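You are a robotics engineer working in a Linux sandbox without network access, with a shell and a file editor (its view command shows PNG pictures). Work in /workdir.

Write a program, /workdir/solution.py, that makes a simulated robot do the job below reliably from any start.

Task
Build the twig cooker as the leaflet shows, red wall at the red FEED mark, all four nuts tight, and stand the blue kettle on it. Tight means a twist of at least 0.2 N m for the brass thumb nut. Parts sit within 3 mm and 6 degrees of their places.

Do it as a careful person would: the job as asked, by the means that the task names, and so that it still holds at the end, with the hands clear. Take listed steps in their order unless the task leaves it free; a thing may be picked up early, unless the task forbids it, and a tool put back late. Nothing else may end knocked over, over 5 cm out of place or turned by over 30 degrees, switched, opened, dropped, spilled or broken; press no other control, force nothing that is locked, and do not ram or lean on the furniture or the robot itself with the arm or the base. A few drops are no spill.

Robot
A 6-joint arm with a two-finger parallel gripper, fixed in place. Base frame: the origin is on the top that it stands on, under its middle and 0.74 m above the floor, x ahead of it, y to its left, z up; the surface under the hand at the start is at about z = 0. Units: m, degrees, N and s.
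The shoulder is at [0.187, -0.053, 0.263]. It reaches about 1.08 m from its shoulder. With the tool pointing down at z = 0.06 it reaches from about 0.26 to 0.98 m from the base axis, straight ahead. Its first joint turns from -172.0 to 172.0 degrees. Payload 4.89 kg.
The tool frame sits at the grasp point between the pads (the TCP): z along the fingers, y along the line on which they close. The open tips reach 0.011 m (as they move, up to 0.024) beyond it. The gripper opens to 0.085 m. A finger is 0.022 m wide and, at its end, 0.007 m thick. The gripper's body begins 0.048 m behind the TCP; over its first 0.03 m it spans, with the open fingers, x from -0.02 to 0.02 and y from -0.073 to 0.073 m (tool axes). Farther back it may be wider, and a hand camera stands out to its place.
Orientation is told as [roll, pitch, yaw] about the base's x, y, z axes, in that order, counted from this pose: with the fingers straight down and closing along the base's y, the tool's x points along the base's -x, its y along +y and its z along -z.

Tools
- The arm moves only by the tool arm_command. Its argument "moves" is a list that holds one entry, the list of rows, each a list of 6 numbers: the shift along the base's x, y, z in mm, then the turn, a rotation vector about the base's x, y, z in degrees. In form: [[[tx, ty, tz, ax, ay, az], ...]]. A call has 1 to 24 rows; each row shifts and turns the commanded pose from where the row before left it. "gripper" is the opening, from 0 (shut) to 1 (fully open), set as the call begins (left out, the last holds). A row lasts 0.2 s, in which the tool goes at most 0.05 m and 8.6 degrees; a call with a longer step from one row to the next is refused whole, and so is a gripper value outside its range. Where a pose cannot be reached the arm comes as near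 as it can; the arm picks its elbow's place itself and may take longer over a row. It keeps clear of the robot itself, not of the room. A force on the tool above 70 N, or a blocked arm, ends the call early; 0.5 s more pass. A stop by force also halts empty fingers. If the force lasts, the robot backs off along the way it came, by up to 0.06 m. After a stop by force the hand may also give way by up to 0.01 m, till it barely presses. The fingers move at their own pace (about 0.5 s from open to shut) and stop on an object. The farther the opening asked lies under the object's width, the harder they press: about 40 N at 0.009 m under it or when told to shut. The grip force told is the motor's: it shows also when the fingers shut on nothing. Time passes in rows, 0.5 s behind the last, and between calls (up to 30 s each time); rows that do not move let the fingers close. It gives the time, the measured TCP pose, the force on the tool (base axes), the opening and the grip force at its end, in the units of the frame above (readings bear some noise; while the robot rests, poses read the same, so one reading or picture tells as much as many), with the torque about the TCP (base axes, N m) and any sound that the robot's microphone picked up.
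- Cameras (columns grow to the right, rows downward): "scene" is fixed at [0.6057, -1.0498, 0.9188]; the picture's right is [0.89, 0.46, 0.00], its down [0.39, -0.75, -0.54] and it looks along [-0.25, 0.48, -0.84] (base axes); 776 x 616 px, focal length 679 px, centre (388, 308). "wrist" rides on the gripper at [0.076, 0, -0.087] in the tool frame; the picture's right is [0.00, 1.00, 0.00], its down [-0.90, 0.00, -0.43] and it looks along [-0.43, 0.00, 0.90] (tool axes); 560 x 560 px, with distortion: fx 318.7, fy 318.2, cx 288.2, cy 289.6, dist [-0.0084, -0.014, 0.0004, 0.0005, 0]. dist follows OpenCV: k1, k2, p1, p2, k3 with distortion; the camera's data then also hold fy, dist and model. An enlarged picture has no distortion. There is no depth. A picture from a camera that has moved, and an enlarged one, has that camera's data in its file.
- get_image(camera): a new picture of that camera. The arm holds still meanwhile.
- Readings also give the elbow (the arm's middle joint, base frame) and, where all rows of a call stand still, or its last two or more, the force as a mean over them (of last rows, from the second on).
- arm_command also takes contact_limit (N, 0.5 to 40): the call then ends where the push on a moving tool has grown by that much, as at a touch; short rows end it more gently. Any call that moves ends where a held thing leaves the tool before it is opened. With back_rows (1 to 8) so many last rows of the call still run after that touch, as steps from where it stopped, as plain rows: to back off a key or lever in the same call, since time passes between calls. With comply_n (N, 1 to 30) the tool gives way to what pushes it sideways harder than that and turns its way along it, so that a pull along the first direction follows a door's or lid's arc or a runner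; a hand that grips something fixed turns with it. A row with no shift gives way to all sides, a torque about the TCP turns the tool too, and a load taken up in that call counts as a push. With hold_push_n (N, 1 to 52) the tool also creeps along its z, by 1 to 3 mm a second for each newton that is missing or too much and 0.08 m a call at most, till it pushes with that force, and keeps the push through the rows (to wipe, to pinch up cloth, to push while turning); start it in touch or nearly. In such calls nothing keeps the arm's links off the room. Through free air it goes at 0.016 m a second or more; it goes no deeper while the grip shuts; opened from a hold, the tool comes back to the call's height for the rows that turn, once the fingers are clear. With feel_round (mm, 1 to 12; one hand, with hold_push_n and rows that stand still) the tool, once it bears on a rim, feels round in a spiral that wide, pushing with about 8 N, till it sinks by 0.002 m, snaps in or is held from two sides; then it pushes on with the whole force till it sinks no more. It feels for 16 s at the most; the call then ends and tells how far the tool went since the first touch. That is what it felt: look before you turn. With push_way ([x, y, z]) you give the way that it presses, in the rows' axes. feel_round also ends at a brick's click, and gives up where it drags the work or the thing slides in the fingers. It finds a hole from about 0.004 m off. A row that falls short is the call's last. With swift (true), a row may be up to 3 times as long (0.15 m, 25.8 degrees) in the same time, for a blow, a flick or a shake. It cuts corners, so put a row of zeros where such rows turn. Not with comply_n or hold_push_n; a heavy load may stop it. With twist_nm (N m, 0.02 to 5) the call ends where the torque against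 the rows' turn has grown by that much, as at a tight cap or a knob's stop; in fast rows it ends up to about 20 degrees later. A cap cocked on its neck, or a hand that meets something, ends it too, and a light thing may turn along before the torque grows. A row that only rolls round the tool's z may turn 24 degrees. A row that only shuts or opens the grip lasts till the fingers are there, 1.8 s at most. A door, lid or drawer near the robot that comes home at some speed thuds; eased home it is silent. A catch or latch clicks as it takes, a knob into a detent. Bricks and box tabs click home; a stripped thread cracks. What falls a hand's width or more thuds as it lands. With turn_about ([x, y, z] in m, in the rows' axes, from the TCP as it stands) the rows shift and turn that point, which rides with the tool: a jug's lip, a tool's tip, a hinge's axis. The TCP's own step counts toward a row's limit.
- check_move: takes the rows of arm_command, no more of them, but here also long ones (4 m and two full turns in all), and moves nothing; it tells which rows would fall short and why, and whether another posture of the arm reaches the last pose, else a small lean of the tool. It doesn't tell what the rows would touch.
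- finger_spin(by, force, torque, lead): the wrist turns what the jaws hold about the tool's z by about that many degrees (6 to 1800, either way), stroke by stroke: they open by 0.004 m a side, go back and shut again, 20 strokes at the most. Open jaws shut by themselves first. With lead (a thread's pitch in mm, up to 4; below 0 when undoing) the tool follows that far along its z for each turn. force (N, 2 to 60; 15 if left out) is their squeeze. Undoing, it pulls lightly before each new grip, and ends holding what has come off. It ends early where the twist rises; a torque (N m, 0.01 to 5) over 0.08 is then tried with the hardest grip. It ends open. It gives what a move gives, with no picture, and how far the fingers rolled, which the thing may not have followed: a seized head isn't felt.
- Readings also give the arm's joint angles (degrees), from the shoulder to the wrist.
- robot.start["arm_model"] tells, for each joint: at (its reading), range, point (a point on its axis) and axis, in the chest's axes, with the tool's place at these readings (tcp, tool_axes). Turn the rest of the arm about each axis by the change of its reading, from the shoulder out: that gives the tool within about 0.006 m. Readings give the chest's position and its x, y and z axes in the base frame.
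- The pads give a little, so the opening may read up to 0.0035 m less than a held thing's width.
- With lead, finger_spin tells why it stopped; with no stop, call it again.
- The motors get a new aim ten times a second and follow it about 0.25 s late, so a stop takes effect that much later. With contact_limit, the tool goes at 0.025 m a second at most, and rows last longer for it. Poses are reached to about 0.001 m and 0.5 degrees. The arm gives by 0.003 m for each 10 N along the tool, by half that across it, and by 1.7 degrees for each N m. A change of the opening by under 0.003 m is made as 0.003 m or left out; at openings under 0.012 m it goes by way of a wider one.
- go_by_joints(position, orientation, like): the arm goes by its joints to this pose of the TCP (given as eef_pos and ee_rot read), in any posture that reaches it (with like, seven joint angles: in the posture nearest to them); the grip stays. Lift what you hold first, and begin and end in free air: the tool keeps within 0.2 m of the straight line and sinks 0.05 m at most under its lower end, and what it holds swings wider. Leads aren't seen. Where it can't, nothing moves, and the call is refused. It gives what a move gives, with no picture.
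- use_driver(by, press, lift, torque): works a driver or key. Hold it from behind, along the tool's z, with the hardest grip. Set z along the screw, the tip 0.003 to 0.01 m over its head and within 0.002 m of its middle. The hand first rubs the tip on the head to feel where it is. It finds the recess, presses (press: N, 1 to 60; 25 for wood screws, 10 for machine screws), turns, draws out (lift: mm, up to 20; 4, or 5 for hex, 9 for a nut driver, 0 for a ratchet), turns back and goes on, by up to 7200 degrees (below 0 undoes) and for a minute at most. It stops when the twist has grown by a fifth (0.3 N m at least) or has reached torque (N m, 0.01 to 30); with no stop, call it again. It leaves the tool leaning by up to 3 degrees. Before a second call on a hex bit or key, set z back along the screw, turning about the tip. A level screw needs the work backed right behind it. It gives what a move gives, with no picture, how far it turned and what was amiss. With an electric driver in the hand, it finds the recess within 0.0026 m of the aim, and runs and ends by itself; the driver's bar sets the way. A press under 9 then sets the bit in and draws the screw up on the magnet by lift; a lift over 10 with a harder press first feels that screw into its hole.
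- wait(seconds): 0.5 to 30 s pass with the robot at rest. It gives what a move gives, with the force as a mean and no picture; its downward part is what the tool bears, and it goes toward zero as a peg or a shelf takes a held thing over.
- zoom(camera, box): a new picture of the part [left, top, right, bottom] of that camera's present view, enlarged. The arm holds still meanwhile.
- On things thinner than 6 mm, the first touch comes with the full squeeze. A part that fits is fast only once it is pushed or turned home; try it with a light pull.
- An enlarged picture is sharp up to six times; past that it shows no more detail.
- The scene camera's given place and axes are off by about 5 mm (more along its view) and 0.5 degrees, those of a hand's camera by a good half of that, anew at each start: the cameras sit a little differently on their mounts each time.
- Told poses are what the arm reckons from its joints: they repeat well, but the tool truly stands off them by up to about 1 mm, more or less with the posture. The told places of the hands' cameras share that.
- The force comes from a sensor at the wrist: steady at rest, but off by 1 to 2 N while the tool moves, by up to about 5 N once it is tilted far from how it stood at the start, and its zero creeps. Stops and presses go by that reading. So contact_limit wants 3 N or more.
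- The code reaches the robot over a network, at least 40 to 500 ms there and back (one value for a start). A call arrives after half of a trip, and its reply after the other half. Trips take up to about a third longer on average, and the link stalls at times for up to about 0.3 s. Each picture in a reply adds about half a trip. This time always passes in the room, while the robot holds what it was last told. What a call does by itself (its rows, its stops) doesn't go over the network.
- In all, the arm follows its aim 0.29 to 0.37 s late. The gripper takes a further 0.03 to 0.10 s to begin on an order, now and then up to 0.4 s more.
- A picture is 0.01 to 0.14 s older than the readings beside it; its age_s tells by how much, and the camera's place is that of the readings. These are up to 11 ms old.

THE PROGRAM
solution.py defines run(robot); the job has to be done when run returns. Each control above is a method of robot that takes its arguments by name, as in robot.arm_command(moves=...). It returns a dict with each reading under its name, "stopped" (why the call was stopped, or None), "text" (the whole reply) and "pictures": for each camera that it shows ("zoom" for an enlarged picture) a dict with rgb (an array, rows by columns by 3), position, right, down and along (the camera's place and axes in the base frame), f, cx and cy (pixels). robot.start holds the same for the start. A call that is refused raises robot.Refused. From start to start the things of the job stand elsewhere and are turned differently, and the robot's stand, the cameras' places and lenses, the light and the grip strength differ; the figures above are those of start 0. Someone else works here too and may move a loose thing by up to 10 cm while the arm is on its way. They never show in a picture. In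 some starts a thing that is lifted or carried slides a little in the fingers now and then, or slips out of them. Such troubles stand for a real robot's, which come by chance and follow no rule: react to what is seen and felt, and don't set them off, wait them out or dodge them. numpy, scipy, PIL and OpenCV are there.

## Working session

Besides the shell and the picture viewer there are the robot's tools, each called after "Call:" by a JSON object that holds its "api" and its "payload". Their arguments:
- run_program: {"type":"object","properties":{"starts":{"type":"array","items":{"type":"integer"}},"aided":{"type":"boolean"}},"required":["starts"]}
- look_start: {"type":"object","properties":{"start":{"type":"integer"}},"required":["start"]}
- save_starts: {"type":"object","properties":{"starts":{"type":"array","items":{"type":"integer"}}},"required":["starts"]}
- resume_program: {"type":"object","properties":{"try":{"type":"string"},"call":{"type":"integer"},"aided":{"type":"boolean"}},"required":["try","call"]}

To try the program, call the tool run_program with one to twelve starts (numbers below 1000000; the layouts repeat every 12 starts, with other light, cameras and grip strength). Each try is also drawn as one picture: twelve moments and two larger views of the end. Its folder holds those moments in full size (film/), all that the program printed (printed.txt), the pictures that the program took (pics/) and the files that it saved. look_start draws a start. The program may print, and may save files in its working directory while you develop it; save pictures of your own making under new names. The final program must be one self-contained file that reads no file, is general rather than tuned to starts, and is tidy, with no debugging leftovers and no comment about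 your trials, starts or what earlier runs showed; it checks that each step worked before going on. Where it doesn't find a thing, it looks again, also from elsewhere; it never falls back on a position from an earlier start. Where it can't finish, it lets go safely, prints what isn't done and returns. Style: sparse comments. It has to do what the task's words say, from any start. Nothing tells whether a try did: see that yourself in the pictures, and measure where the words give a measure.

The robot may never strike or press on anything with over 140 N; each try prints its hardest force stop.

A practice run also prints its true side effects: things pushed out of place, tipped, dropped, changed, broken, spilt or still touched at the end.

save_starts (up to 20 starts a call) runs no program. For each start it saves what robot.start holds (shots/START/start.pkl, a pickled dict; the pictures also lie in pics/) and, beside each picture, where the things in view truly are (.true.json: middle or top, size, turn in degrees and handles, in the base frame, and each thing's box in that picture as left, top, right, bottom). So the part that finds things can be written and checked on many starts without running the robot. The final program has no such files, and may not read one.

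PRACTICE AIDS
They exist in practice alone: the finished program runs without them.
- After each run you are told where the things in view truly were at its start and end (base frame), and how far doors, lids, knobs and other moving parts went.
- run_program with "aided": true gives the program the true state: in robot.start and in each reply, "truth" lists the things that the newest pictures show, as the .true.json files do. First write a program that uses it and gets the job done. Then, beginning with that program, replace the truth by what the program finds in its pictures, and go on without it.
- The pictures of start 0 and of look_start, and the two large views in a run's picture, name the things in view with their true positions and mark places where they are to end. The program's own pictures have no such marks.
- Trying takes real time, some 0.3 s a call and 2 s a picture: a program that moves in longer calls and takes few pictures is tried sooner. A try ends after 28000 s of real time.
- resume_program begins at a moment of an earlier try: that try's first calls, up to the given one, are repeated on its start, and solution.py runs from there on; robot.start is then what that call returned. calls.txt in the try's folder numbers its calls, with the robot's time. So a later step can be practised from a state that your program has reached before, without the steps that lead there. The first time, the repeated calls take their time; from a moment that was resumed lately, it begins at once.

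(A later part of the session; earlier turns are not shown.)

```bash
cd /workdir && ls runs/025_start309 runs/025_start309/film; ls runs/025_start309/pics | tail -12; cat dev/pc.py; grep -h "DROP" runs/*/log.txt | grep -E "bar|wall" | cut -c1-330
```

```text
runs/025_start309:
calls.txt
film
film.png
pics
printed.txt
solution.py

runs/025_start309/film:
00_0s.png
01_49s.png
02_95s.png
03_156s.png
04_223s.png
05_352s.png
06_493s.png
07_720s.png
08_854s.png
09_1060s.png
10_1240s.png
11_1497s.png
713_wrist.json
713_wrist.png
717_wrist.json
717_wrist.png
719_wrist.json
719_wrist.png
721_wrist.json
721_wrist.png
723_wrist.json
723_wrist.png
726_zoom.json
726_zoom.png
"""pc.py RUN call...: the program's pictures of these calls"""
import sys,glob,cv2,numpy as np
sys.path.insert(0,'/workdir/dev'); from ov import folder,sheet
def pics(run):
    run=folder(run)
    calls=[int(l.split()[0]) for l in open(run+'/calls.txt') if l.split()[-1] in ('zoom','get_image')]
    files=[f for f in sorted(glob.glob(run+'/pics/*.png'),key=lambda f:int(f.split('/')[-1].split('_')[0])) if not f.split('/')[-1].startswith('000')]
    assert len(calls)==len(files),(len(calls),len(files))
    return dict(zip(calls,files))
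if __name__=='__main__':
    P=pics(sys.argv[1]); ims=[]
    for k in sys.argv[2:]:
        im=cv2.resize(np.clip(cv2.imread(P[int(k)])*1.6,0,255).astype('uint8'),(560,560)); cv2.putText(im,k,(4,16),0,.5,(0,255,255),1); ims.append(im)
    sheet(ims)
[108 188s] DROP vented wall carry 2 from [ 0.241 -0.715  0.011] shot 35 [([0.393, -0.727, 0.06], 85.0, 0), ([0.343, -0.723, 0.06], 85.0, 0), ([0.292, -0.716, 0.06], 85.0, 3), ([0.235, -0.655, 0.059], 85.0, 10)]
[123 209s] DROP vented wall rise 0.118 from [ 0.29  -0.715  0.01 ] shot 40 [([0.392, -0.727, 0.06], 85.0, 0), ([0.344, -0.723, 0.06], 85.0, 3), ([0.319, -0.718, 0.072], 85.0, 34), ([0.234, -0.655, 0.059], 85.0, 10)]
[128 219s] DROP failed vented wall the arm did not get to [ 0.347 -0.72   0.105]: stopped in row 7: the force on the tool changed by as much as was asked; the commanded pose now lies on the row's line, as far along as the tool got
[144 242s] DROP feed wall rise 0.067 from [ 0.392 -0.727  0.011] shot 47 [([0.369, -0.725, 0.073], 85.0, 28), ([0.344, -0.723, 0.06], 85.0, 3), ([0.319, -0.718, 0.072], 85.0, 34), ([0.234, -0.654, 0.059], 85.0, 10)]
[160 270s] DROP bar with its notch down carry 2 from [ 0.492 -0.735  0.01 ] shot 52 [([0.471, -0.708, 0.012], 86.0, 90), ([0.442, -0.731, 0.022], 85.0, 180)]
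[176 297s] DROP bar with its notch down carry 2 from [ 0.442 -0.731  0.01 ] shot 57 [([0.471, -0.708, 0.012], 86.0, 90), ([0.421, -0.705, 0.022], 96.0, 180)]
[105 148s] DROP vented wall rise 0.076 from [ 0.234 -0.765  0.01 ] shot 35 [([0.386, -0.761, 0.06], 92.0, 0), ([0.335, -0.763, 0.06], 92.0, 1), ([0.285, -0.764, 0.06], 92.0, 1), ([0.18, -0.765, 0.018], 82.0, 110)]
[120 167s] DROP vented wall carry 0 from [ 0.284 -0.764  0.011] shot 40 [([0.386, -0.761, 0.06], 92.0, 0), ([0.338, -0.763, 0.06], 92.0, 3), ([0.313, -0.761, 0.072], 92.0, 34), ([0.18, -0.765, 0.018], 82.0, 110)]
[125 175s] DROP failed vented wall the arm did not get to [ 0.34  -0.761  0.105]: stopped in row 7: the force on the tool changed by as much as was asked; the commanded pose now lies on the row's line, as far along as the tool got
[141 194s] DROP feed wall rise 0.139 from [ 0.386 -0.761  0.011] shot 47 [([0.386, -0.761, 0.06], 91.0, 0), ([0.338, -0.763, 0.06], 92.0, 3), ([0.313, -0.761, 0.072], 92.0, 34), ([0.18, -0.765, 0.018], 82.0, 110)]
[156 216s] DROP bar with its notch down rise 0.122 from [ 0.486 -0.758  0.01 ] shot 52 [([0.486, -0.758, 0.022], 92.0, 0), ([0.436, -0.76, 0.022], 92.0, 180)]
[161 226s] DROP failed bar with its notch down the arm did not get to [ 0.436 -0.781  0.046]: stopped in row 7: the force on the tool changed by as much as was asked; the commanded pose now lies on the row's line, as far along as the tool got
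[102 155s] DROP vented wall carry 1 from [ 0.231 -0.251  0.01 ] shot 35 [([0.241, -0.402, 0.06], 3.0, 0), ([0.238, -0.352, 0.06], 3.0, 0), ([0.235, -0.304, 0.06], 3.0, 3), ([0.246, -0.279, 0.072], 3.0, 34)]
[107 163s] DROP failed vented wall the arm did not get to [ 0.234 -0.307  0.105]: stopped in row 6: the force on the tool changed by as much as was asked; the commanded pose now lies on the row's line, as far along as the tool got
[123 183s] DROP vented wall rise 0.080 from [ 0.237 -0.352  0.01 ] shot 42 [([0.241, -0.402, 0.06], 3.0, 0), ([0.236, -0.352, 0.06], 3.0, 0), ([0.235, -0.304, 0.06], 3.0, 3), ([0.246, -0.279, 0.072], 3.0, 34)]
[138 202s] DROP feed wall rise 0.042 from [ 0.24  -0.403  0.01 ] shot 47 [([0.241, -0.402, 0.06], 3.0, 0), ([0.236, -0.352, 0.06], 3.0, 0), ([0.235, -0.304, 0.06], 3.0, 3), ([0.246, -0.279, 0.072], 3.0, 34)]
[143 214s] DROP failed bar with its notch down the arm did not get to [ 0.264 -0.452  0.045]: stopped in row 7: the force on the tool changed by as much as was asked; the commanded pose now lies on the row's line, as far along as the tool got
[159 239s] DROP bar with its notch down rise 0.100 from [ 0.245 -0.502  0.009] shot 54 [([0.247, -0.502, 0.022], 3.0, 0), ([0.243, -0.452, 0.022], 3.0, 180)]
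[93 147s] DROP vented wall rise 0.043 from [0.329 0.052 0.011] shot 32 [([0.42, -0.07, 0.06], 37.0, 0), ([0.39, -0.03, 0.06], 37.0, 0), ([0.361, 0.009, 0.06], 37.0, 3), ([0.346, 0.029, 0.072], 37.0, 34)]
[98 155s] DROP failed vented wall the arm did not get to [0.363 0.007 0.106]: stopped in row 6: the force on the tool changed by as much as was asked; the commanded pose now lies on the row's line, as far along as the tool got
[114 176s] DROP vented wall rise 0.059 from [ 0.39  -0.029  0.011] shot 39 [([0.42, -0.07, 0.06], 37.0, 0), ([0.39, -0.03, 0.06], 37.0, 0), ([0.361, 0.009, 0.06], 37.0, 3), ([0.346, 0.029, 0.072], 37.0, 34)]
[129 196s] DROP feed wall rise 0.053 from [ 0.42  -0.069  0.011] shot 44 [([0.404, -0.048, 0.072], 37.0, 34), ([0.389, -0.028, 0.06], 37.0, 3), ([0.361, 0.009, 0.06], 37.0, 3), ([0.346, 0.029, 0.072], 37.0, 34)]
[144 219s] DROP bar with its notch down rise 0.056 from [ 0.48 -0.15  0.01] shot 49 [([0.48, -0.15, 0.022], 37.0, 0), ([0.45, -0.11, 0.022], 37.0, 180)]
[159 243s] DROP bar with its notch down rise 0.112 from [ 0.45  -0.109  0.01 ] shot 54 [([0.48, -0.15, 0.022], 37.0, 0), ([0.463, -0.126, 0.012], 37.0, 90)]
[102 155s] DROP vented wall rise 0.105 from [0.335 0.058 0.01 ] shot 35 [([0.439, -0.053, 0.06], 44.0, 0), ([0.405, -0.017, 0.06], 44.0, 0), ([0.37, 0.02, 0.06], 44.0, 0), ([0.294, 0.099, 0.007], 44.0, 96)]
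[117 175s] DROP vented wall rise 0.126 from [0.371 0.02  0.01 ] shot 40 [([0.439, -0.053, 0.06], 44.0, 0), ([0.405, -0.017, 0.06], 44.0, 0), ([0.371, 0.018, 0.06], 44.0, 3), ([0.294, 0.099, 0.007], 44.0, 96)]
[132 195s] DROP vented wall rise 0.143 from [ 0.405 -0.016  0.01 ] shot 45 [([0.439, -0.053, 0.06], 44.0, 0), ([0.386, 0.003, 0.072], 44.0, 34), ([0.368, 0.021, 0.06], 44.0, 3), ([0.294, 0.099, 0.007], 44.0, 96)]
[148 217s] DROP feed wall carry 1 from [ 0.44  -0.052  0.01 ] shot 50 [([0.45, -0.043, 0.03], 45.0, 80), ([0.386, 0.003, 0.072], 44.0, 34), ([0.368, 0.02, 0.06], 44.0, 3), ([0.294, 0.099, 0.007], 44.0, 96)]
[164 243s] DROP bar with its notch down carry 2 from [ 0.509 -0.125  0.01 ] shot 55 [([0.528, -0.078, 0.022], 44.0, 0), ([0.474, -0.09, 0.022], 44.0, 173)]
[169 254s] DROP failed bar with its notch down the arm did not get to [ 0.491 -0.076  0.046]: stopped in row 9: the force on the tool changed by as much as was asked; the commanded pose now lies on the row's line, as far along as the tool got
[107 182s] DROP vented wall carry 0 from [ 0.227 -0.74   0.011] shot 35 [([0.379, -0.72, 0.06], 98.0, 0), ([0.329, -0.722, 0.06], 98.0, 0), ([0.282, -0.733, 0.06], 98.0, 3), ([0.257, -0.736, 0.072], 98.0, 34)]
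[112 191s] DROP failed vented wall the arm did not get to [ 0.284 -0.733  0.105]: stopped in row 6: the force on the tool changed by as much as was asked; the commanded pose now lies on the row's line, as far along as the tool got
[129 217s] DROP vented wall carry 1 from [ 0.328 -0.722  0.011] shot 42 [([0.379, -0.72, 0.06], 98.0, 0), ([0.305, -0.712, 0.073], 98.0, 28), ([0.282, -0.733, 0.06], 98.0, 3), ([0.257, -0.736, 0.072], 98.0, 34)]
[144 239s] DROP feed wall rise 0.055 from [ 0.378 -0.719  0.011] shot 47 [([0.378, -0.718, 0.06], 98.0, 2), ([0.305, -0.712, 0.073], 98.0, 28), ([0.282, -0.733, 0.06], 98.0, 3), ([0.257, -0.736, 0.072], 98.0, 34)]
[159 264s] DROP bar with its notch down rise 0.115 from [ 0.477 -0.705  0.011] shot 52 [([0.478, -0.706, 0.022], 98.0, 0), ([0.429, -0.713, 0.022], 98.0, 180)]
[164 276s] DROP failed bar with its notch down the arm did not get to [ 0.431 -0.733  0.047]: stopped in row 8: the force on the tool changed by as much as was asked; the commanded pose now lies on the row's line, as far along as the tool got
```

```bash
cd /workdir && grep -n -E "zoom|get_image" runs/025_start309/calls.txt | sed -n '/^6[3-9][0-9]/,$p' | head -0; awk '$NF=="zoom"||$NF=="get_image"{printf "%s ",$1}' runs/025_start309/calls.txt | tr ' ' '\n' | awk '$1>590' | tr '\n' ' '; echo; grep -n "left the" runs/025_start309/calls.txt | head; sed -n 595,640p runs/025_start309/calls.txt | cut -c1-120
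```

```text
592 594 598 600 602 604 607 609 611 614 617 619 621 623 627 629 631 633 636 638 640 643 646 648 650 652 656 658 660 662 665 
595 1329.0 s arm_command
596 1334.9 s arm_command
597 1336.3 s arm_command
598 1336.7 s get_image
599 1339.9 s arm_command
600 1340.3 s get_image
601 1343.8 s arm_command
602 1344.1 s get_image
603 1346.6 s arm_command
604 1347.0 s get_image
605 1356.8 s arm_command
606 1358.7 s arm_command
607 1359.0 s get_image
608 1362.3 s arm_command
609 1362.6 s get_image
610 1366.2 s arm_command
611 1366.5 s get_image
612 1369.3 s arm_command
613 1370.5 s arm_command
614 1370.9 s get_image
615 1375.6 s arm_command
616 1381.1 s arm_command
617 1381.5 s get_image
618 1384.1 s arm_command
619 1384.5 s get_image
620 1388.0 s arm_command
621 1388.3 s get_image
622 1390.9 s arm_command
623 1391.2 s get_image
624 1396.6 s arm_command
625 1402.4 s arm_command
626 1403.8 s arm_command
627 1404.2 s get_image
628 1407.5 s arm_command
629 1407.8 s get_image
630 1411.2 s arm_command
631 1411.6 s get_image
632 1414.1 s arm_command
633 1414.5 s get_image
634 1424.1 s arm_command
635 1425.9 s arm_command
636 1426.3 s get_image
637 1429.5 s arm_command
638 1429.9 s get_image
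639 1433.6 s arm_command
640 1433.9 s get_image
```

```bash
cd /workdir && python dev/pc.py 025_start309 600 602 604 607 614 627
```

```text
(no output)
```

View /workdir/v/a.png

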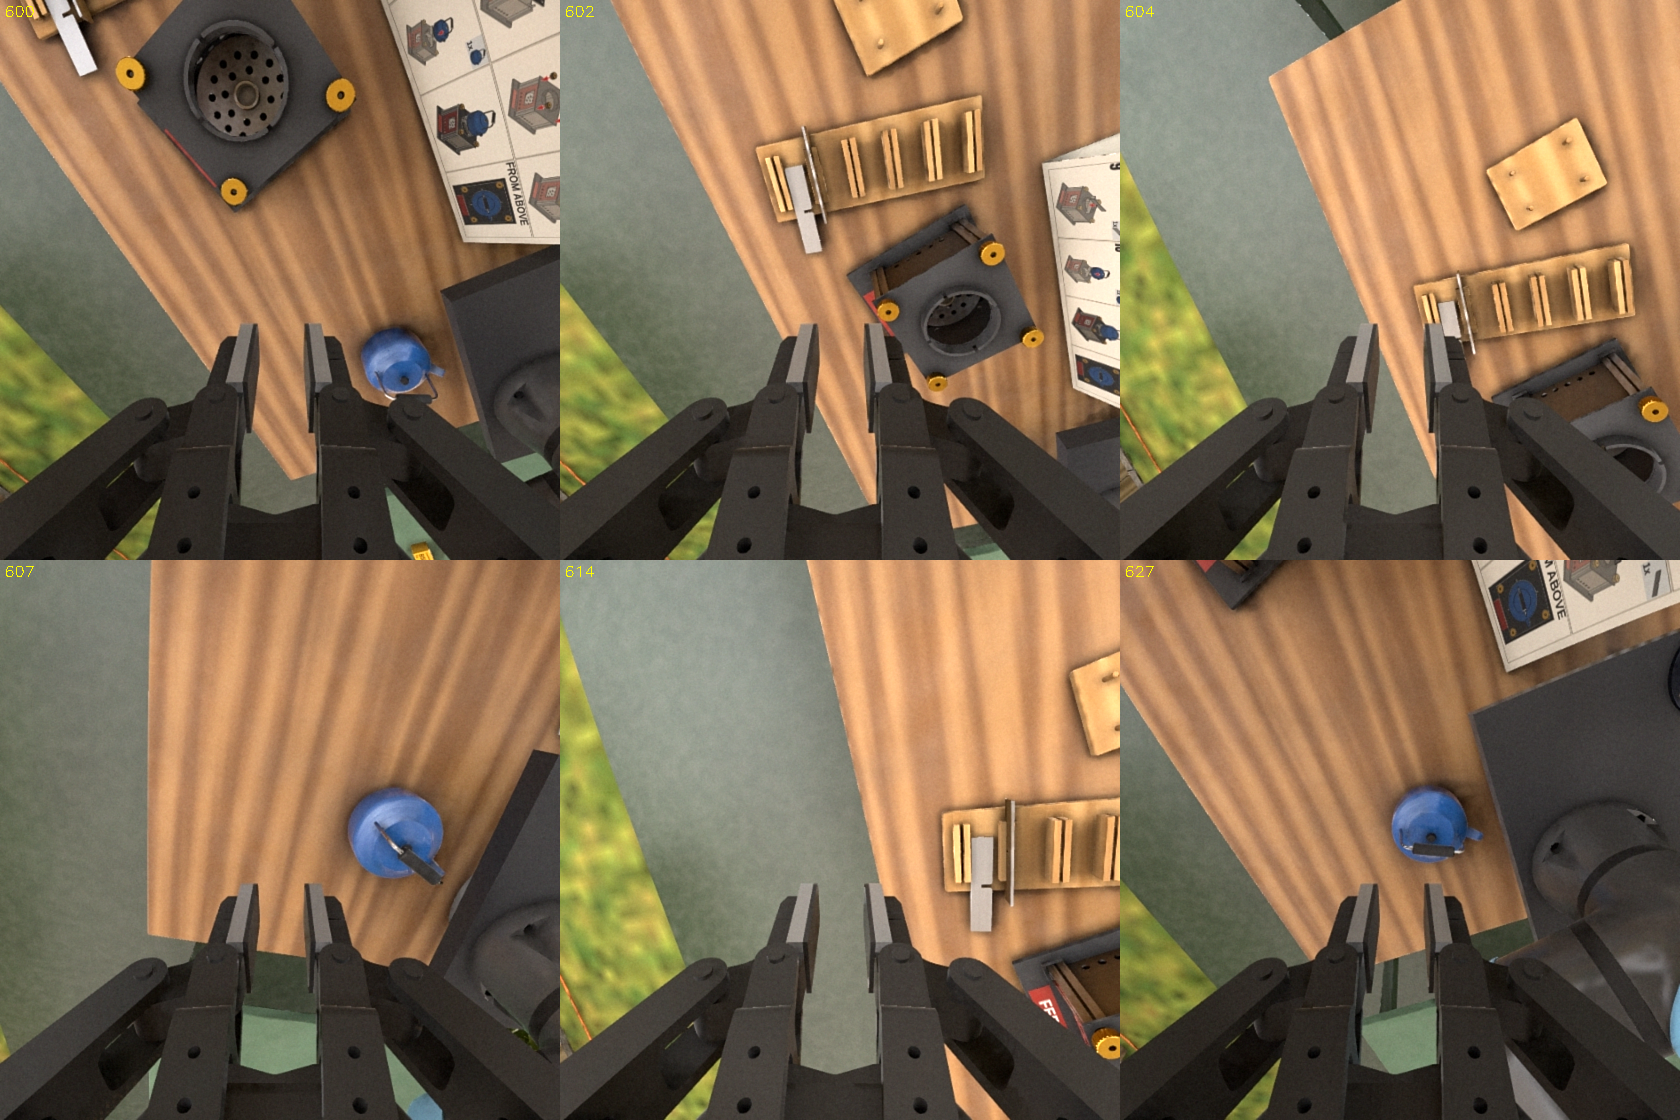

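```bash
cd /workdir && cmp solution.py dev/final_2.py && awk 'length>120' solution.py | wc -l; grep -c DEV solution.py; python -c "import ast;ast.parse(open('solution.py').read())"
```

```text
0
0
```

Call:
{"api": "run_program", "payload": {"starts": [408,409,410,411,412,413,414,415,416,417,418,419]}}

```text
start 408: the program ran to its end; ended at 639 s after 321 calls; force stops 0; side effects: none; picture: runs/030_start408/film.png
truly, at the start (base frame, m): cooker hearth middle [0.278, -0.517, 0.065], turned 85.0 degrees; grooved post middle [0.353, -0.955, 0.062], turned 62.0 degrees; grooved post middle [0.377, -0.911, 0.062], turned 62.0 degrees; grooved post middle [0.292, -0.922, 0.062], turned 62.0 degrees; grooved post middle [0.315, -0.878, 0.062], turned 62.0 degrees; feed wall middle [0.393, -0.727, 0.06], turned 86.0 degrees; vented wall middle [0.343, -0.723, 0.06], turned 86.0 degrees; vented wall middle [0.293, -0.719, 0.06], turned 86.0 degrees; vented wall middle [0.243, -0.715, 0.06], turned 86.0 degrees; ash pan middle [0.446, -0.292, 0.012], turned 84.0 degrees; fire grate middle [0.448, -0.118, 0.014], turned 95.0 degrees; top plate middle [0.239, -0.276, 0.01], turned 87.0 degrees; pot bar middle [0.493, -0.735, 0.022], turned 86.0 degrees; pot bar middle [0.444, -0.731, 0.022], turned 86.0 degrees; blue billy kettle middle [0.198, -0.107, 0.06], turned 167.0 degrees; brass thumb nut middle [0.503, -0.608, 0.009], turned 83.0 degrees
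truly, at the end (base frame, m): cooker hearth middle [0.276, -0.517, 0.065], turned 84.0 degrees; grooved post middle [0.353, -0.955, 0.062], turned 62.0 degrees; grooved post middle [0.337, -0.458, 0.062], turned 84.0 degrees; grooved post middle [0.208, -0.444, 0.062], turned 84.0 degrees; grooved post middle [0.194, -0.574, 0.062], turned -6.0 degrees; feed wall middle [0.393, -0.727, 0.06], turned 86.0 degrees; vented wall middle [0.343, -0.723, 0.06], turned 86.0 degrees; vented wall middle [0.293, -0.719, 0.06], turned 86.0 degrees; vented wall middle [0.243, -0.715, 0.06], turned 86.0 degrees; ash pan middle [0.446, -0.292, 0.012], turned 84.0 degrees; fire grate middle [0.448, -0.118, 0.014], turned 95.0 degrees; top plate middle [0.239, -0.276, 0.01], turned 87.0 degrees; pot bar middle [0.493, -0.735, 0.022], turned 86.0 degrees; pot bar middle [0.444, -0.731, 0.022], turned 86.0 degrees; blue billy kettle middle [0.198, -0.107, 0.06], turned 167.0 degrees; brass thumb nut middle [0.503, -0.608, 0.009], turned 83.0 degrees
the post is not in its place; trying again
the post is not where it was; trying again
the post is not where it was; trying again
the post is not where it was; trying again
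the post is not where it was; trying again
the post is not where it was; trying again
the post is not where it was; trying again
the post is not where it was; trying again
the post is not where it was; trying again
the post is not where it was; trying again
the post is not where it was; trying again
the post is not where it was; trying again
the post is not where it was
giving up. Not done: post, ash pan, grate, vented wall, vented wall, vented wall, feed wall, top plate, nut, nut, nut, nut, bar with its notch up, bar with its notch down, kettle

start 409: the program ran to its end; ended at 1230 s after 627 calls; force stops 0; side effects: none; picture: runs/030_start409/film.png
truly, at the start (base frame, m): cooker hearth middle [0.309, -0.528, 0.065], turned 75.0 degrees; grooved post middle [0.358, -0.946, 0.062], turned 81.0 degrees; grooved post middle [0.366, -0.897, 0.062], turned 81.0 degrees; grooved post middle [0.289, -0.936, 0.062], turned 81.0 degrees; grooved post middle [0.297, -0.886, 0.062], turned 81.0 degrees; feed wall middle [0.385, -0.761, 0.06], turned 92.0 degrees; vented wall middle [0.335, -0.763, 0.06], turned 92.0 degrees; vented wall middle [0.285, -0.764, 0.06], turned 92.0 degrees; vented wall middle [0.235, -0.766, 0.06], turned 92.0 degrees; ash pan middle [0.429, -0.313, 0.012], turned 73.0 degrees; fire grate middle [0.429, -0.127, 0.014], turned 85.0 degrees; top plate middle [0.261, -0.284, 0.01], turned 92.0 degrees; pot bar middle [0.486, -0.758, 0.022], turned 92.0 degrees; pot bar middle [0.436, -0.76, 0.022], turned 92.0 degrees; blue billy kettle middle [0.25, -0.092, 0.06], turned 161.0 degrees; brass thumb nut middle [0.496, -0.598, 0.009], turned 87.0 degrees
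truly, at the end (base frame, m): cooker hearth middle [0.309, -0.527, 0.065], turned 75.0 degrees; grooved post middle [0.343, -0.605, 0.062], turned -16.0 degrees; grooved post middle [0.378, -0.479, 0.062], turned 75.0 degrees; grooved post middle [0.218, -0.57, 0.062], turned 74.0 degrees; feed wall middle [0.361, -0.542, 0.062], turned 75.0 degrees; vented wall middle [0.315, -0.462, 0.062], turned 165.0 degrees; vented wall middle [0.281, -0.587, 0.062], turned 165.0 degrees; vented wall middle [0.235, -0.508, 0.062], turned 75.0 degrees; ash pan middle [0.298, -0.525, 0.024], turned 45.0 degrees; fire grate middle [0.298, -0.524, 0.044], turned 75.0 degrees; top plate middle [0.298, -0.524, 0.121], turned 165.0 degrees; pot bar middle [0.298, -0.524, 0.135], turned 74.0 degrees; pot bar middle [0.298, -0.525, 0.135], turned 165.0 degrees; blue billy kettle middle [0.295, -0.534, 0.206], turned -105.0 degrees; brass thumb nut middle [0.343, -0.604, 0.124], turned 43.0 degrees; brass thumb nut middle [0.378, -0.479, 0.124], turned 48.0 degrees
the ash pan is not where it was; trying again
The cooker is built and the kettle stands on it.

start 410: the program ran to its end; ended at 1441 s after 634 calls; force stops 0; side effects: none; picture: runs/030_start410/film.png
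truly, at the start (base frame, m): cooker hearth middle [0.506, -0.31, 0.065], turned 8.0 degrees; grooved post middle [0.083, -0.489, 0.062], turned 9.0 degrees; grooved post middle [0.133, -0.481, 0.062], turned 9.0 degrees; grooved post middle [0.072, -0.42, 0.062], turned 9.0 degrees; grooved post middle [0.121, -0.412, 0.062], turned 9.0 degrees; feed wall middle [0.241, -0.401, 0.06], turned 3.0 degrees; vented wall middle [0.238, -0.351, 0.06], turned 3.0 degrees; vented wall middle [0.235, -0.302, 0.06], turned 3.0 degrees; vented wall middle [0.232, -0.252, 0.06], turned 3.0 degrees; ash pan middle [0.684, -0.443, 0.012], turned 2.0 degrees; fire grate middle [0.835, -0.45, 0.014], turned 12.0 degrees; top plate middle [0.713, -0.235, 0.01], turned -1.0 degrees; pot bar middle [0.246, -0.502, 0.022], turned 3.0 degrees; pot bar middle [0.243, -0.452, 0.022], turned 3.0 degrees; blue billy kettle middle [0.89, -0.28, 0.06], turned 72.0 degrees; brass thumb nut middle [0.36, -0.416, 0.009], turned 6.0 degrees
truly, at the end (base frame, m): cooker hearth middle [0.505, -0.309, 0.065], turned 8.0 degrees; grooved post middle [0.578, -0.353, 0.062], turned 99.0 degrees; grooved post middle [0.449, -0.372, 0.062], turned 10.0 degrees; grooved post middle [0.559, -0.224, 0.062], turned 9.0 degrees; feed wall middle [0.514, -0.362, 0.062], turned 8.0 degrees; vented wall middle [0.568, -0.29, 0.062], turned -82.0 degrees; ash pan middle [0.504, -0.298, 0.024], turned -27.0 degrees; fire grate middle [0.504, -0.298, 0.044], turned 9.0 degrees; top plate middle [0.504, -0.298, 0.121], turned 98.0 degrees; pot bar middle [0.504, -0.298, 0.135], turned 9.0 degrees; pot bar middle [0.504, -0.298, 0.135], turned -81.0 degrees; blue billy kettle middle [0.514, -0.297, 0.206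], turned 8.0 degrees; brass thumb nut middle [0.43, -0.244, 0.124], turned -37.0 degrees; brass thumb nut middle [0.559, -0.225, 0.124], turned -78.0 degrees; brass thumb nut middle [0.578, -0.353, 0.124], turned -40.0 degrees; brass thumb nut middle [0.449, -0.372, 0.124], turned -61.0 degrees
the top plate is not in its place; trying again
the kettle is not where it was; trying again
The cooker is built and the kettle stands on it.

start 411: the program ran to its end; ended at 1231 s after 638 calls; force stops 0; side effects: none; picture: runs/030_start411/film.png
truly, at the start (base frame, m): cooker hearth middle [0.554, 0.098, 0.065], turned 47.0 degrees; grooved post middle [0.33, -0.225, 0.062], turned 49.0 degrees; grooved post middle [0.362, -0.187, 0.062], turned 49.0 degrees; grooved post middle [0.276, -0.179, 0.062], turned 49.0 degrees; grooved post middle [0.309, -0.141, 0.062], turned 49.0 degrees; feed wall middle [0.419, -0.069, 0.06], turned 37.0 degrees; vented wall middle [0.389, -0.029, 0.06], turned 37.0 degrees; vented wall middle [0.359, 0.011, 0.06], turned 37.0 degrees; vented wall middle [0.329, 0.051, 0.06], turned 37.0 degrees; ash pan middle [0.821, 0.166, 0.012], turned 49.0 degrees; fire grate middle [0.872, 0.338, 0.014], turned 20.0 degrees; top plate middle [0.66, 0.303, 0.01], turned 48.0 degrees; pot bar middle [0.48, -0.15, 0.022], turned 37.0 degrees; pot bar middle [0.45, -0.11, 0.022], turned 37.0 degrees; blue billy kettle middle [0.728, 0.491, 0.06], turned 135.0 degrees; brass thumb nut middle [0.606, -0.088, 0.009], turned 35.0 degrees
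truly, at the end (base frame, m): cooker hearth middle [0.553, 0.098, 0.065], turned 46.0 degrees; grooved post middle [0.637, 0.107, 0.062], turned 135.0 degrees; grooved post middle [0.547, 0.013, 0.062], turned 46.0 degrees; grooved post middle [0.453, 0.103, 0.062], turned 136.0 degrees; feed wall middle [0.592, 0.06, 0.062], turned 46.0 degrees; vented wall middle [0.5, 0.058, 0.062], turned -44.0 degrees; ash pan middle [0.545, 0.105, 0.024], turned 19.0 degrees; fire grate middle [0.545, 0.105, 0.044], turned 46.0 degrees; top plate middle [0.545, 0.105, 0.121], turned 46.0 degrees; pot bar middle [0.545, 0.105, 0.135], turned 46.0 degrees; pot bar middle [0.546, 0.105, 0.135], turned -43.0 degrees; blue billy kettle middle [0.553, 0.113, 0.206], turned 46.0 degrees; brass thumb nut middle [0.453, 0.103, 0.124], turned 24.0 degrees; brass thumb nut middle [0.543, 0.197, 0.124], turned 141.0 degrees; brass thumb nut middle [0.637, 0.107, 0.124], turned 44.0 degrees; brass thumb nut middle [0.547, 0.013, 0.124], turned -38.0 degrees
the nut is not where it was; trying again
this is the other bar; trying again
The cooker is built and the kettle stands on it.

start 412: the program ran to its end; ended at 1255 s after 623 calls; force stops 0; side effects: none; picture: runs/030_start412/film.png
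truly, at the start (base frame, m): cooker hearth middle [0.316, -0.539, 0.065], turned 83.0 degrees; grooved post middle [0.314, -0.902, 0.062], turned 100.0 degrees; grooved post middle [0.305, -0.852, 0.062], turned 100.0 degrees; grooved post middle [0.245, -0.914, 0.062], turned 100.0 degrees; grooved post middle [0.236, -0.865, 0.062], turned 100.0 degrees; feed wall middle [0.32, -0.722, 0.06], turned 85.0 degrees; vented wall middle [0.27, -0.718, 0.06], turned 85.0 degrees; vented wall middle [0.22, -0.714, 0.06], turned 85.0 degrees; vented wall middle [0.17, -0.71, 0.06], turned 85.0 degrees; ash pan middle [0.409, -0.331, 0.012], turned 91.0 degrees; fire grate middle [0.457, -0.166, 0.014], turned 82.0 degrees; top plate middle [0.226, -0.326, 0.01], turned 88.0 degrees; pot bar middle [0.42, -0.73, 0.022], turned 85.0 degrees; pot bar middle [0.371, -0.726, 0.022], turned 85.0 degrees; blue billy kettle middle [0.271, -0.122, 0.06], turned -170.0 degrees; brass thumb nut middle [0.483, -0.67, 0.009], turned 126.0 degrees
truly, at the end (base frame, m): cooker hearth middle [0.315, -0.538, 0.065], turned 83.0 degrees; grooved post middle [0.361, -0.61, 0.062], turned 82.0 degrees; grooved post middle [0.377, -0.481, 0.062], turned 84.0 degrees; grooved post middle [0.232, -0.593, 0.062], turned 84.0 degrees; feed wall middle [0.37, -0.545, 0.062], turned 83.0 degrees; vented wall middle [0.312, -0.473, 0.062], turned 173.0 degrees; vented wall middle [0.295, -0.602, 0.062], turned 173.0 degrees; vented wall middle [0.239, -0.529, 0.062], turned 83.0 degrees; ash pan middle [0.305, -0.537, 0.024], turned 60.0 degrees; fire grate middle [0.305, -0.537, 0.044], turned 82.0 degrees; top plate middle [0.305, -0.536, 0.121], turned 83.0 degrees; pot bar middle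 [0.305, -0.536, 0.135], turned 83.0 degrees; pot bar middle [0.305, -0.536, 0.135], turned 173.0 degrees; blue billy kettle middle [0.306, -0.527, 0.206], turned 83.0 degrees; brass thumb nut middle [0.361, -0.609, 0.124], turned 51.0 degrees; brass thumb nut middle [0.377, -0.481, 0.124], turned 65.0 degrees
The cooker is built and the kettle stands on it.

start 413: the program ran to its end; ended at 1160 s after 599 calls; force stops 0; side effects: none; picture: runs/030_start413/film.png
truly, at the start (base frame, m): cooker hearth middle [0.547, 0.149, 0.065], turned 40.0 degrees; grooved post middle [0.332, -0.212, 0.062], turned 34.0 degrees; grooved post middle [0.373, -0.184, 0.062], turned 34.0 degrees; grooved post middle [0.293, -0.154, 0.062], turned 34.0 degrees; grooved post middle [0.334, -0.126, 0.062], turned 34.0 degrees; feed wall middle [0.439, -0.052, 0.06], turned 44.0 degrees; vented wall middle [0.404, -0.016, 0.06], turned 44.0 degrees; vented wall middle [0.37, 0.02, 0.06], turned 44.0 degrees; vented wall middle [0.335, 0.057, 0.06], turned 44.0 degrees; ash pan middle [0.787, 0.158, 0.012], turned 49.0 degrees; fire grate middle [0.934, 0.323, 0.014], turned 55.0 degrees; top plate middle [0.698, 0.312, 0.01], turned 39.0 degrees; pot bar middle [0.508, -0.125, 0.022], turned 44.0 degrees; pot bar middle [0.474, -0.089, 0.022], turned 44.0 degrees; blue billy kettle middle [0.755, 0.506, 0.06], turned 129.0 degrees; brass thumb nut middle [0.636, 0.032, 0.009], turned 24.0 degrees
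truly, at the end (base frame, m): cooker hearth middle [0.545, 0.149, 0.065], turned 40.0 degrees; grooved post middle [0.63, 0.149, 0.062], turned -141.0 degrees; grooved post middle [0.53, 0.066, 0.062], turned 39.0 degrees; grooved post middle [0.546, 0.249, 0.062], turned 131.0 degrees; feed wall middle [0.581, 0.108, 0.062], turned 40.0 degrees; vented wall middle [0.588, 0.2, 0.062], turned -50.0 degrees; fire grate middle [0.539, 0.157, 0.044], turned 40.0 degrees; top plate middle [0.538, 0.157, 0.121], turned 40.0 degrees; pot bar middle [0.538, 0.157, 0.135], turned 40.0 degrees; pot bar middle [0.537, 0.158, 0.135], turned -50.0 degrees; blue billy kettle middle [0.547, 0.164, 0.206], turned 39.0 degrees; brass thumb nut middle [0.546, 0.249, 0.124], turned -44.0 degrees; brass thumb nut middle [0.63, 0.149, 0.124], turned 45.0 degrees; brass thumb nut middle [0.447, 0.165, 0.124], turned 8.0 degrees; brass thumb nut middle [0.53, 0.066, 0.124], turned -37.0 degrees; cooker leaflet middle [0.428, 0.409, 0.133], turned 46.0 degrees
stopped in row 8: the held thing left the tool; the commanded pose is now the measured one; trying again
The cooker is built and the kettle stands on it.

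start 414: the program ran to its end; ended at 1451 s after 677 calls; force stops 0; side effects: none; picture: runs/030_start414/film.png
truly, at the start (base frame, m): cooker hearth middle [0.324, -0.52, 0.065], turned 97.0 degrees; grooved post middle [0.37, -0.939, 0.062], turned 72.0 degrees; grooved post middle [0.385, -0.891, 0.062], turned 72.0 degrees; grooved post middle [0.303, -0.918, 0.062], turned 72.0 degrees; grooved post middle [0.318, -0.87, 0.062], turned 72.0 degrees; feed wall middle [0.398, -0.741, 0.06], turned 97.0 degrees; vented wall middle [0.349, -0.747, 0.06], turned 97.0 degrees; vented wall middle [0.299, -0.753, 0.06], turned 97.0 degrees; vented wall middle [0.249, -0.76, 0.06], turned 97.0 degrees; ash pan middle [0.462, -0.314, 0.012], turned 85.0 degrees; fire grate middle [0.416, -0.128, 0.014], turned 83.0 degrees; top plate middle [0.239, -0.307, 0.01], turned 107.0 degrees; pot bar middle [0.499, -0.729, 0.022], turned 97.0 degrees; pot bar middle [0.449, -0.735, 0.022], turned 97.0 degrees; blue billy kettle middle [0.24, -0.138, 0.06], turned 179.0 degrees; brass thumb nut middle [0.472, -0.601, 0.009], turned 88.0 degrees
truly, at the end (base frame, m): cooker hearth middle [0.323, -0.519, 0.065], turned 96.0 degrees; grooved post middle [0.384, -0.578, 0.062], turned 5.0 degrees; grooved post middle [0.37, -0.449, 0.062], turned 95.0 degrees; grooved post middle [0.254, -0.592, 0.062], turned 96.0 degrees; feed wall middle [0.377, -0.514, 0.062], turned 96.0 degrees; vented wall middle [0.305, -0.455, 0.062], turned -174.0 degrees; vented wall middle [0.318, -0.585, 0.062], turned -174.0 degrees; top plate middle [0.312, -0.521, 0.121], turned -173.0 degrees; pot bar middle [0.311, -0.52, 0.135], turned 97.0 degrees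; pot bar middle [0.311, -0.521, 0.135], turned -173.0 degrees; blue billy kettle middle [0.311, -0.51, 0.206], turned 97.0 degrees; brass thumb nut middle [0.384, -0.578, 0.124], turned 43.0 degrees; brass thumb nut middle [0.37, -0.449, 0.124], turned 85.0 degrees; brass thumb nut middle [0.241, -0.463, 0.124], turned 42.0 degrees; brass thumb nut middle [0.255, -0.592, 0.124], turned 56.0 degrees; slotted block middle [0.374, -0.744, 0.016], turned 97.0 degrees
the arm did not get to [ 0.415 -0.128  0.197]: stopped in row 5: the held thing left the tool; the commanded pose is now the measured one; trying again
the arm did not get to [ 0.313 -0.521  0.197]: stopped in row 11: the held thing left the tool; the commanded pose is now the measured one; trying again
the grate is not where it was; trying again
this is the other bar; trying again
The cooker is built and the kettle stands on it.

start 415: the program ran to its end; ended at 1327 s after 641 calls; force stops 0; side effects: none; picture: runs/030_start415/film.png
truly, at the start (base frame, m): cooker hearth middle [0.323, -0.534, 0.065], turned 97.0 degrees; grooved post middle [0.426, -0.9, 0.062], turned 101.0 degrees; grooved post middle [0.416, -0.85, 0.062], turned 101.0 degrees; grooved post middle [0.357, -0.913, 0.062], turned 101.0 degrees; grooved post middle [0.347, -0.863, 0.062], turned 101.0 degrees; feed wall middle [0.378, -0.72, 0.06], turned 98.0 degrees; vented wall middle [0.329, -0.727, 0.06], turned 98.0 degrees; vented wall middle [0.279, -0.734, 0.06], turned 98.0 degrees; vented wall middle [0.23, -0.741, 0.06], turned 98.0 degrees; ash pan middle [0.441, -0.304, 0.012], turned 84.0 degrees; fire grate middle [0.46, -0.15, 0.014], turned 78.0 degrees; top plate middle [0.235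, -0.319, 0.01], turned 79.0 degrees; pot bar middle [0.479, -0.706, 0.022], turned 98.0 degrees; pot bar middle [0.429, -0.713, 0.022], turned 98.0 degrees; blue billy kettle middle [0.299, -0.125, 0.06], turned -179.0 degrees; brass thumb nut middle [0.496, -0.612, 0.009], turned 85.0 degrees
truly, at the end (base frame, m): cooker hearth middle [0.323, -0.533, 0.065], turned 97.0 degrees; grooved post middle [0.384, -0.591, 0.062], turned 97.0 degrees; grooved post middle [0.369, -0.462, 0.062], turned 99.0 degrees; grooved post middle [0.255, -0.607, 0.062], turned 97.0 degrees; feed wall middle [0.376, -0.526, 0.062], turned 96.0 degrees; vented wall middle [0.304, -0.47, 0.062], turned -174.0 degrees; vented wall middle [0.319, -0.598, 0.062], turned -173.0 degrees; ash pan middle [0.312, -0.537, 0.024], turned 145.0 degrees; fire grate middle [0.312, -0.537, 0.044], turned 96.0 degrees; top plate middle [0.312, -0.533, 0.121], turned 97.0 degrees; pot bar middle [0.312, -0.534, 0.135], turned 97.0 degrees; pot bar middle [0.311, -0.534, 0.135], turned -173.0 degrees; blue billy kettle middle [0.31, -0.523, 0.206], turned 97.0 degrees; brass thumb nut middle [0.384, -0.591, 0.124], turned 77.0 degrees; brass thumb nut middle [0.369, -0.462, 0.124], turned 64.0 degrees; brass thumb nut middle [0.255, -0.606, 0.124], turned 169.0 degrees
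the ash pan is not in its place; trying again
The cooker is built and the kettle stands on it.

start 416: the program ran to its end; ended at 1460 s after 662 calls; force stops 0; side effects: none; picture: runs/030_start416/film.png
truly, at the start (base frame, m): cooker hearth middle [0.296, -0.52, 0.065], turned 77.0 degrees; grooved post middle [0.38, -0.939, 0.062], turned 69.0 degrees; grooved post middle [0.398, -0.893, 0.062], turned 69.0 degrees; grooved post middle [0.314, -0.914, 0.062], turned 69.0 degrees; grooved post middle [0.332, -0.867, 0.062], turned 69.0 degrees; feed wall middle [0.379, -0.745, 0.06], turned 99.0 degrees; vented wall middle [0.33, -0.753, 0.06], turned 99.0 degrees; vented wall middle [0.28, -0.761, 0.06], turned 99.0 degrees; vented wall middle [0.231, -0.769, 0.06], turned 99.0 degrees; ash pan middle [0.43, -0.321, 0.012], turned 75.0 degrees; fire grate middle [0.419, -0.12, 0.014], turned 103.0 degrees; top plate middle [0.237, -0.3, 0.01], turned 75.0 degrees; pot bar middle [0.479, -0.728, 0.022], turned 99.0 degrees; pot bar middle [0.43, -0.736, 0.022], turned 99.0 degrees; blue billy kettle middle [0.212, -0.092, 0.06], turned -166.0 degrees; brass thumb nut middle [0.499, -0.631, 0.009], turned 87.0 degrees
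truly, at the end (base frame, m): cooker hearth middle [0.296, -0.518, 0.065], turned 77.0 degrees; grooved post middle [0.334, -0.594, 0.062], turned -14.0 degrees; grooved post middle [0.363, -0.467, 0.062], turned 77.0 degrees; grooved post middle [0.236, -0.438, 0.062], turned 77.0 degrees; grooved post middle [0.207, -0.565, 0.062], turned 80.0 degrees; feed wall middle [0.349, -0.531, 0.062], turned 77.0 degrees; vented wall middle [0.299, -0.452, 0.062], turned 168.0 degrees; vented wall middle [0.271, -0.579, 0.062], turned 167.0 degrees; vented wall middle [0.221, -0.502, 0.062], turned 77.0 degrees; ash pan middle [0.285, -0.516, 0.024], turned 44.0 degrees; fire grate middle [0.285, -0.516, 0.044], turned 77.0 degrees; top plate middle [0.285, -0.516, 0.121], turned 77.0 degrees; pot bar middle [0.285, -0.516, 0.135], turned 77.0 degrees; pot bar middle [0.285, -0.516, 0.135], turned 167.0 degrees; blue billy kettle middle [0.287, -0.505, 0.206], turned 78.0 degrees; brass thumb nut middle [0.334, -0.594, 0.124], turned 73.0 degrees
the arm did not get to [ 0.46  -0.423  0.19 ]: stopped in row 5: the held thing left the tool; the commanded pose is now the measured one; trying again
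the arm did not get to [ 0.461 -0.422  0.191]: stopped in row 6: the held thing left the tool; the commanded pose is now the measured one; trying again
The cooker is built and the kettle stands on it.

start 417: the program ran to its end; ended at 1371 s after 635 calls; force stops 0; side effects: none; picture: runs/030_start417/film.png
truly, at the start (base frame, m): cooker hearth middle [0.289, -0.531, 0.065], turned 104.0 degrees; grooved post middle [0.281, -0.898, 0.062], turned 99.0 degrees; grooved post middle [0.273, -0.849, 0.062], turned 99.0 degrees; grooved post middle [0.212, -0.909, 0.062], turned 99.0 degrees; grooved post middle [0.204, -0.86, 0.062], turned 99.0 degrees; feed wall middle [0.345, -0.735, 0.06], turned 83.0 degrees; vented wall middle [0.295, -0.728, 0.06], turned 83.0 degrees; vented wall middle [0.246, -0.722, 0.06], turned 83.0 degrees; vented wall middle [0.196, -0.715, 0.06], turned 83.0 degrees; ash pan middle [0.4, -0.316, 0.012], turned 90.0 degrees; fire grate middle [0.435, -0.122, 0.014], turned 79.0 degrees; top plate middle [0.227, -0.301, 0.01], turned 73.0 degrees; pot bar middle [0.445, -0.748, 0.022], turned 83.0 degrees; pot bar middle [0.395, -0.741, 0.022], turned 83.0 degrees; blue billy kettle middle [0.231, -0.085, 0.06], turned 153.0 degrees; brass thumb nut middle [0.469, -0.635, 0.009], turned 87.0 degrees
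truly, at the end (base frame, m): cooker hearth middle [0.288, -0.53, 0.065], turned 104.0 degrees; grooved post middle [0.356, -0.58, 0.062], turned 104.0 degrees; grooved post middle [0.324, -0.454, 0.062], turned 104.0 degrees; grooved post middle [0.23, -0.612, 0.062], turned 104.0 degrees; feed wall middle [0.34, -0.517, 0.062], turned 104.0 degrees; vented wall middle [0.293, -0.596, 0.062], turned 14.0 degrees; vented wall middle [0.261, -0.47, 0.062], turned 14.0 degrees; fire grate middle [0.277, -0.533, 0.044], turned 104.0 degrees; top plate middle [0.278, -0.533, 0.121], turned 14.0 degrees; pot bar middle [0.277, -0.533, 0.135], turned 104.0 degrees; pot bar middle [0.277, -0.534, 0.135], turned 14.0 degrees; blue billy kettle middle [0.274, -0.522, 0.206], turned 105.0 degrees; brass thumb nut middle [0.356, -0.58, 0.124], turned 78.0 degrees; brass thumb nut middle [0.325, -0.454, 0.124], turned 81.0 degrees; brass thumb nut middle [0.199, -0.486, 0.124], turned 48.0 degrees; brass thumb nut middle [0.23, -0.612, 0.124], turned 50.0 degrees
the vented wall is out of reach; trying again
The cooker is built and the kettle stands on it.

start 418: the program ran to its end; ended at 1362 s after 674 calls; force stops 0; side effects: none; picture: runs/030_start418/film.png
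truly, at the start (base frame, m): cooker hearth middle [0.293, -0.542, 0.065], turned 85.0 degrees; grooved post middle [0.319, -0.915, 0.062], turned 97.0 degrees; grooved post middle [0.313, -0.866, 0.062], turned 97.0 degrees; grooved post middle [0.25, -0.924, 0.062], turned 97.0 degrees; grooved post middle [0.243, -0.875, 0.062], turned 97.0 degrees; feed wall middle [0.361, -0.732, 0.06], turned 103.0 degrees; vented wall middle [0.312, -0.743, 0.06], turned 103.0 degrees; vented wall middle [0.263, -0.754, 0.06], turned 103.0 degrees; vented wall middle [0.215, -0.765, 0.06], turned 103.0 degrees; ash pan middle [0.42, -0.311, 0.012], turned 102.0 degrees; fire grate middle [0.456, -0.132, 0.014], turned 76.0 degrees; top plate middle [0.246, -0.288, 0.01], turned 95.0 degrees; pot bar middle [0.46, -0.71, 0.022], turned 103.0 degrees; pot bar middle [0.411, -0.721, 0.022], turned 103.0 degrees; blue billy kettle middle [0.198, -0.089, 0.06], turned -158.0 degrees; brass thumb nut middle [0.46, -0.611, 0.009], turned 82.0 degrees
truly, at the end (base frame, m): cooker hearth middle [0.293, -0.541, 0.065], turned 85.0 degrees; grooved post middle [0.341, -0.611, 0.062], turned 85.0 degrees; grooved post middle [0.353, -0.481, 0.062], turned 85.0 degrees; grooved post middle [0.211, -0.599, 0.062], turned 85.0 degrees; vented wall middle [0.289, -0.475, 0.062], turned 175.0 degrees; vented wall middle [0.277, -0.605, 0.062], turned 175.0 degrees; ash pan middle [0.282, -0.54, 0.024], turned 69.0 degrees; top plate middle [0.282, -0.54, 0.121], turned 85.0 degrees; pot bar middle [0.282, -0.54, 0.135], turned 85.0 degrees; pot bar middle [0.282, -0.54, 0.135], turned 174.0 degrees; blue billy kettle middle [0.283, -0.529, 0.206], turned 85.0 degrees; brass thumb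 nut middle [0.341, -0.611, 0.124], turned 76.0 degrees; brass thumb nut middle [0.353, -0.481, 0.124], turned 73.0 degrees; brass thumb nut middle [0.223, -0.469, 0.124], turned 174.0 degrees; brass thumb nut middle [0.211, -0.599, 0.124], turned 51.0 degrees; cooker leaflet middle [0.007, -0.582, 0.133], turned 81.0 degrees
stopped in row 8: the held thing left the tool; the commanded pose is now the measured one; trying again
the arm did not get to [ 0.341 -0.607  0.254]: stopped in row 6: the held thing left the tool; the commanded pose is now the measured one; trying again
The cooker is built and the kettle stands on it.

start 419: the program ran to its end; ended at 1397 s after 700 calls; force stops 0; side effects: none; picture: runs/030_start419/film.png
truly, at the start (base frame, m): cooker hearth middle [0.305, -0.512, 0.065], turned 115.0 degrees; grooved post middle [0.371, -0.902, 0.062], turned 117.0 degrees; grooved post middle [0.348, -0.857, 0.062], turned 117.0 degrees; grooved post middle [0.308, -0.934, 0.062], turned 117.0 degrees; grooved post middle [0.286, -0.889, 0.062], turned 117.0 degrees; feed wall middle [0.343, -0.736, 0.06], turned 94.0 degrees; vented wall middle [0.293, -0.74, 0.06], turned 94.0 degrees; vented wall middle [0.244, -0.744, 0.06], turned 94.0 degrees; vented wall middle [0.194, -0.748, 0.06], turned 94.0 degrees; ash pan middle [0.44, -0.315, 0.012], turned 90.0 degrees; fire grate middle [0.456, -0.174, 0.014], turned 81.0 degrees; top plate middle [0.255, -0.282, 0.01], turned 96.0 degrees; pot bar middle [0.444, -0.728, 0.022], turned 94.0 degrees; pot bar middle [0.394, -0.732, 0.022], turned 94.0 degrees; blue billy kettle middle [0.214, -0.095, 0.06], turned 160.0 degrees; brass thumb nut middle [0.494, -0.617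, 0.009], turned 97.0 degrees
truly, at the end (base frame, m): cooker hearth middle [0.305, -0.512, 0.065], turned 115.0 degrees; grooved post middle [0.326, -0.429, 0.062], turned 115.0 degrees; grooved post middle [0.264, -0.603, 0.062], turned 116.0 degrees; grooved post middle [0.381, -0.548, 0.062], turned 115.0 degrees; feed wall middle [0.354, -0.489, 0.062], turned 115.0 degrees; vented wall middle [0.322, -0.575, 0.062], turned 25.0 degrees; vented wall middle [0.237, -0.545, 0.062], turned 115.0 degrees; vented wall middle [0.267, -0.457, 0.062], turned 25.0 degrees; ash pan middle [0.294, -0.516, 0.024], turned 65.0 degrees; fire grate middle [0.295, -0.517, 0.044], turned 115.0 degrees; top plate middle [0.295, -0.516, 0.121], turned 25.0 degrees; pot bar middle [0.295, -0.516, 0.135], turned 115.0 degrees; pot bar middle [0.295, -0.516, 0.135], turned 25.0 degrees; blue billy kettle middle [0.291, -0.506, 0.206], turned 115.0 degrees; brass thumb nut middle [0.382, -0.547, 0.124], turned 81.0 degrees; brass thumb nut middle [0.326, -0.43, 0.124], turned 45.0 degrees
the vented wall is out of reach; trying again
the vented wall is out of reach; trying again
the vented wall is out of reach; trying again
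the vented wall is not where it was; trying again
the arm did not get to [ 0.502 -0.541  0.19 ]: stopped in row 6: the held thing left the tool; the commanded pose is now the measured one; trying again
The cooker is built and the kettle stands on it.
```

```bash
cd /workdir; awk '{printf "%s:%s ",$1,substr($NF,1,1)}' runs/030_start408/calls.txt | cut -c1-1500; echo; cat dev/off.py
```

```text
1:a 2:a 3:a 4:a 5:a 6:a 7:a 8:a 9:a 10:g 11:a 12:a 13:g 14:a 15:z 16:a 17:z 18:a 19:z 20:a 21:z 22:a 23:z 24:a 25:z 26:a 27:a 28:g 29:a 30:g 31:a 32:g 33:a 34:g 35:a 36:z 37:a 38:z 39:a 40:z 41:a 42:a 43:z 44:a 45:a 46:z 47:g 48:a 49:a 50:a 51:a 52:a 53:a 54:a 55:a 56:z 57:a 58:a 59:z 60:a 61:a 62:a 63:a 64:z 65:a 66:z 67:a 68:z 69:a 70:a 71:z 72:a 73:z 74:a 75:z 76:a 77:a 78:z 79:a 80:a 81:z 82:g 83:a 84:a 85:a 86:z 87:a 88:a 89:a 90:a 91:a 92:a 93:z 94:a 95:a 96:g 97:a 98:g 99:a 100:g 101:a 102:g 103:a 104:z 105:a 106:z 107:a 108:z 109:a 110:a 111:z 112:a 113:a 114:z 115:g 116:a 117:a 118:a 119:a 120:a 121:a 122:a 123:a 124:z 125:a 126:a 127:a 128:a 129:a 130:a 131:z 132:a 133:z 134:a 135:z 136:a 137:z 138:a 139:a 140:z 141:a 142:a 143:z 144:g 145:a 146:a 147:a 148:a 149:a 150:a 151:a 152:z 153:a 154:a 155:a 156:a 157:a 158:a 159:z 160:a 161:z 162:a 163:z 164:a 165:z 166:a 167:a 168:a 169:z 170:a 171:z 172:a 173:z 174:a 175:z 176:a 177:z 178:a 179:z 180:a 181:a 182:a 183:z 184:a 185:z 186:a 187:z 188:a 189:z 190:a 191:z 192:a 193:z 194:a 195:a 196:a 197:z 198:a 199:z 200:a 201:z 202:a 203:z 204:a 205:z 206:a 207:z 208:a 209:a 210:a 211:z 212:a 213:z 214:a 215:z 216:a 217:z 218:a 219:z 220:a 221:z 222:a 223:a 224:a 225:z 226:a 227:z 228:a 229:z 230:a 231:z 232:a 233:z 234:a 235:z 236:a 237:a 238:a 239:z 240:a 241:z 242:a 243:z 244:a 245:z 246:a 247:z 248:a 249:z 250:a 251:a 252:a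 253:z 254:a 255:z 256:a 257:z 258:a 259:z 260:a 261:z 262:a 263:z 264:a 265:a 266:a 267:z 268:a 

"""views of a run of the clean program"""
import sys,json,cv2,numpy as np
sys.path.insert(0,'/workdir/dev'); from ov import *; from pc import pics
S=lib()
def load(run):
    P=pics(run)
    def V(k,mount=np.eye(4)):
        d=json.load(open(P[k][:-3]+'json')); d['rgb']=cv2.imread(P[k])[...,::-1].copy()
        v=S.View(d,mount); tool=v.told@S.inv(S.CAMERA)
        return v.past(tool,S.hand_boxes(0.018)[:-2])
    ks=sorted(P); ks=[k for k in ks if 'scene' not in P[k]]
    sc=[k for k in P if 'scene' in P[k]][0]
    H=S.search([V(sc)],S.base_edges,np.eye(4),(1,1),360,1)[0][0]
    H,_=S.fit([V(ks[0])],S.base_edges,S.search([V(ks[0])],S.base_edges,H,(.15,.15),360,1)[0][0],S.ON_TABLE,.006)
    H,sh,mount=S.fit([V(k) for k in ks[1:7]],S.hearth_edges,H,(0.01,0.01,0.001,0.05,0.05,3),0.008,np.eye(4))
    print('hearth',S.show(H),sh)
    return P,H,(lambda k:V(k,mount))
```

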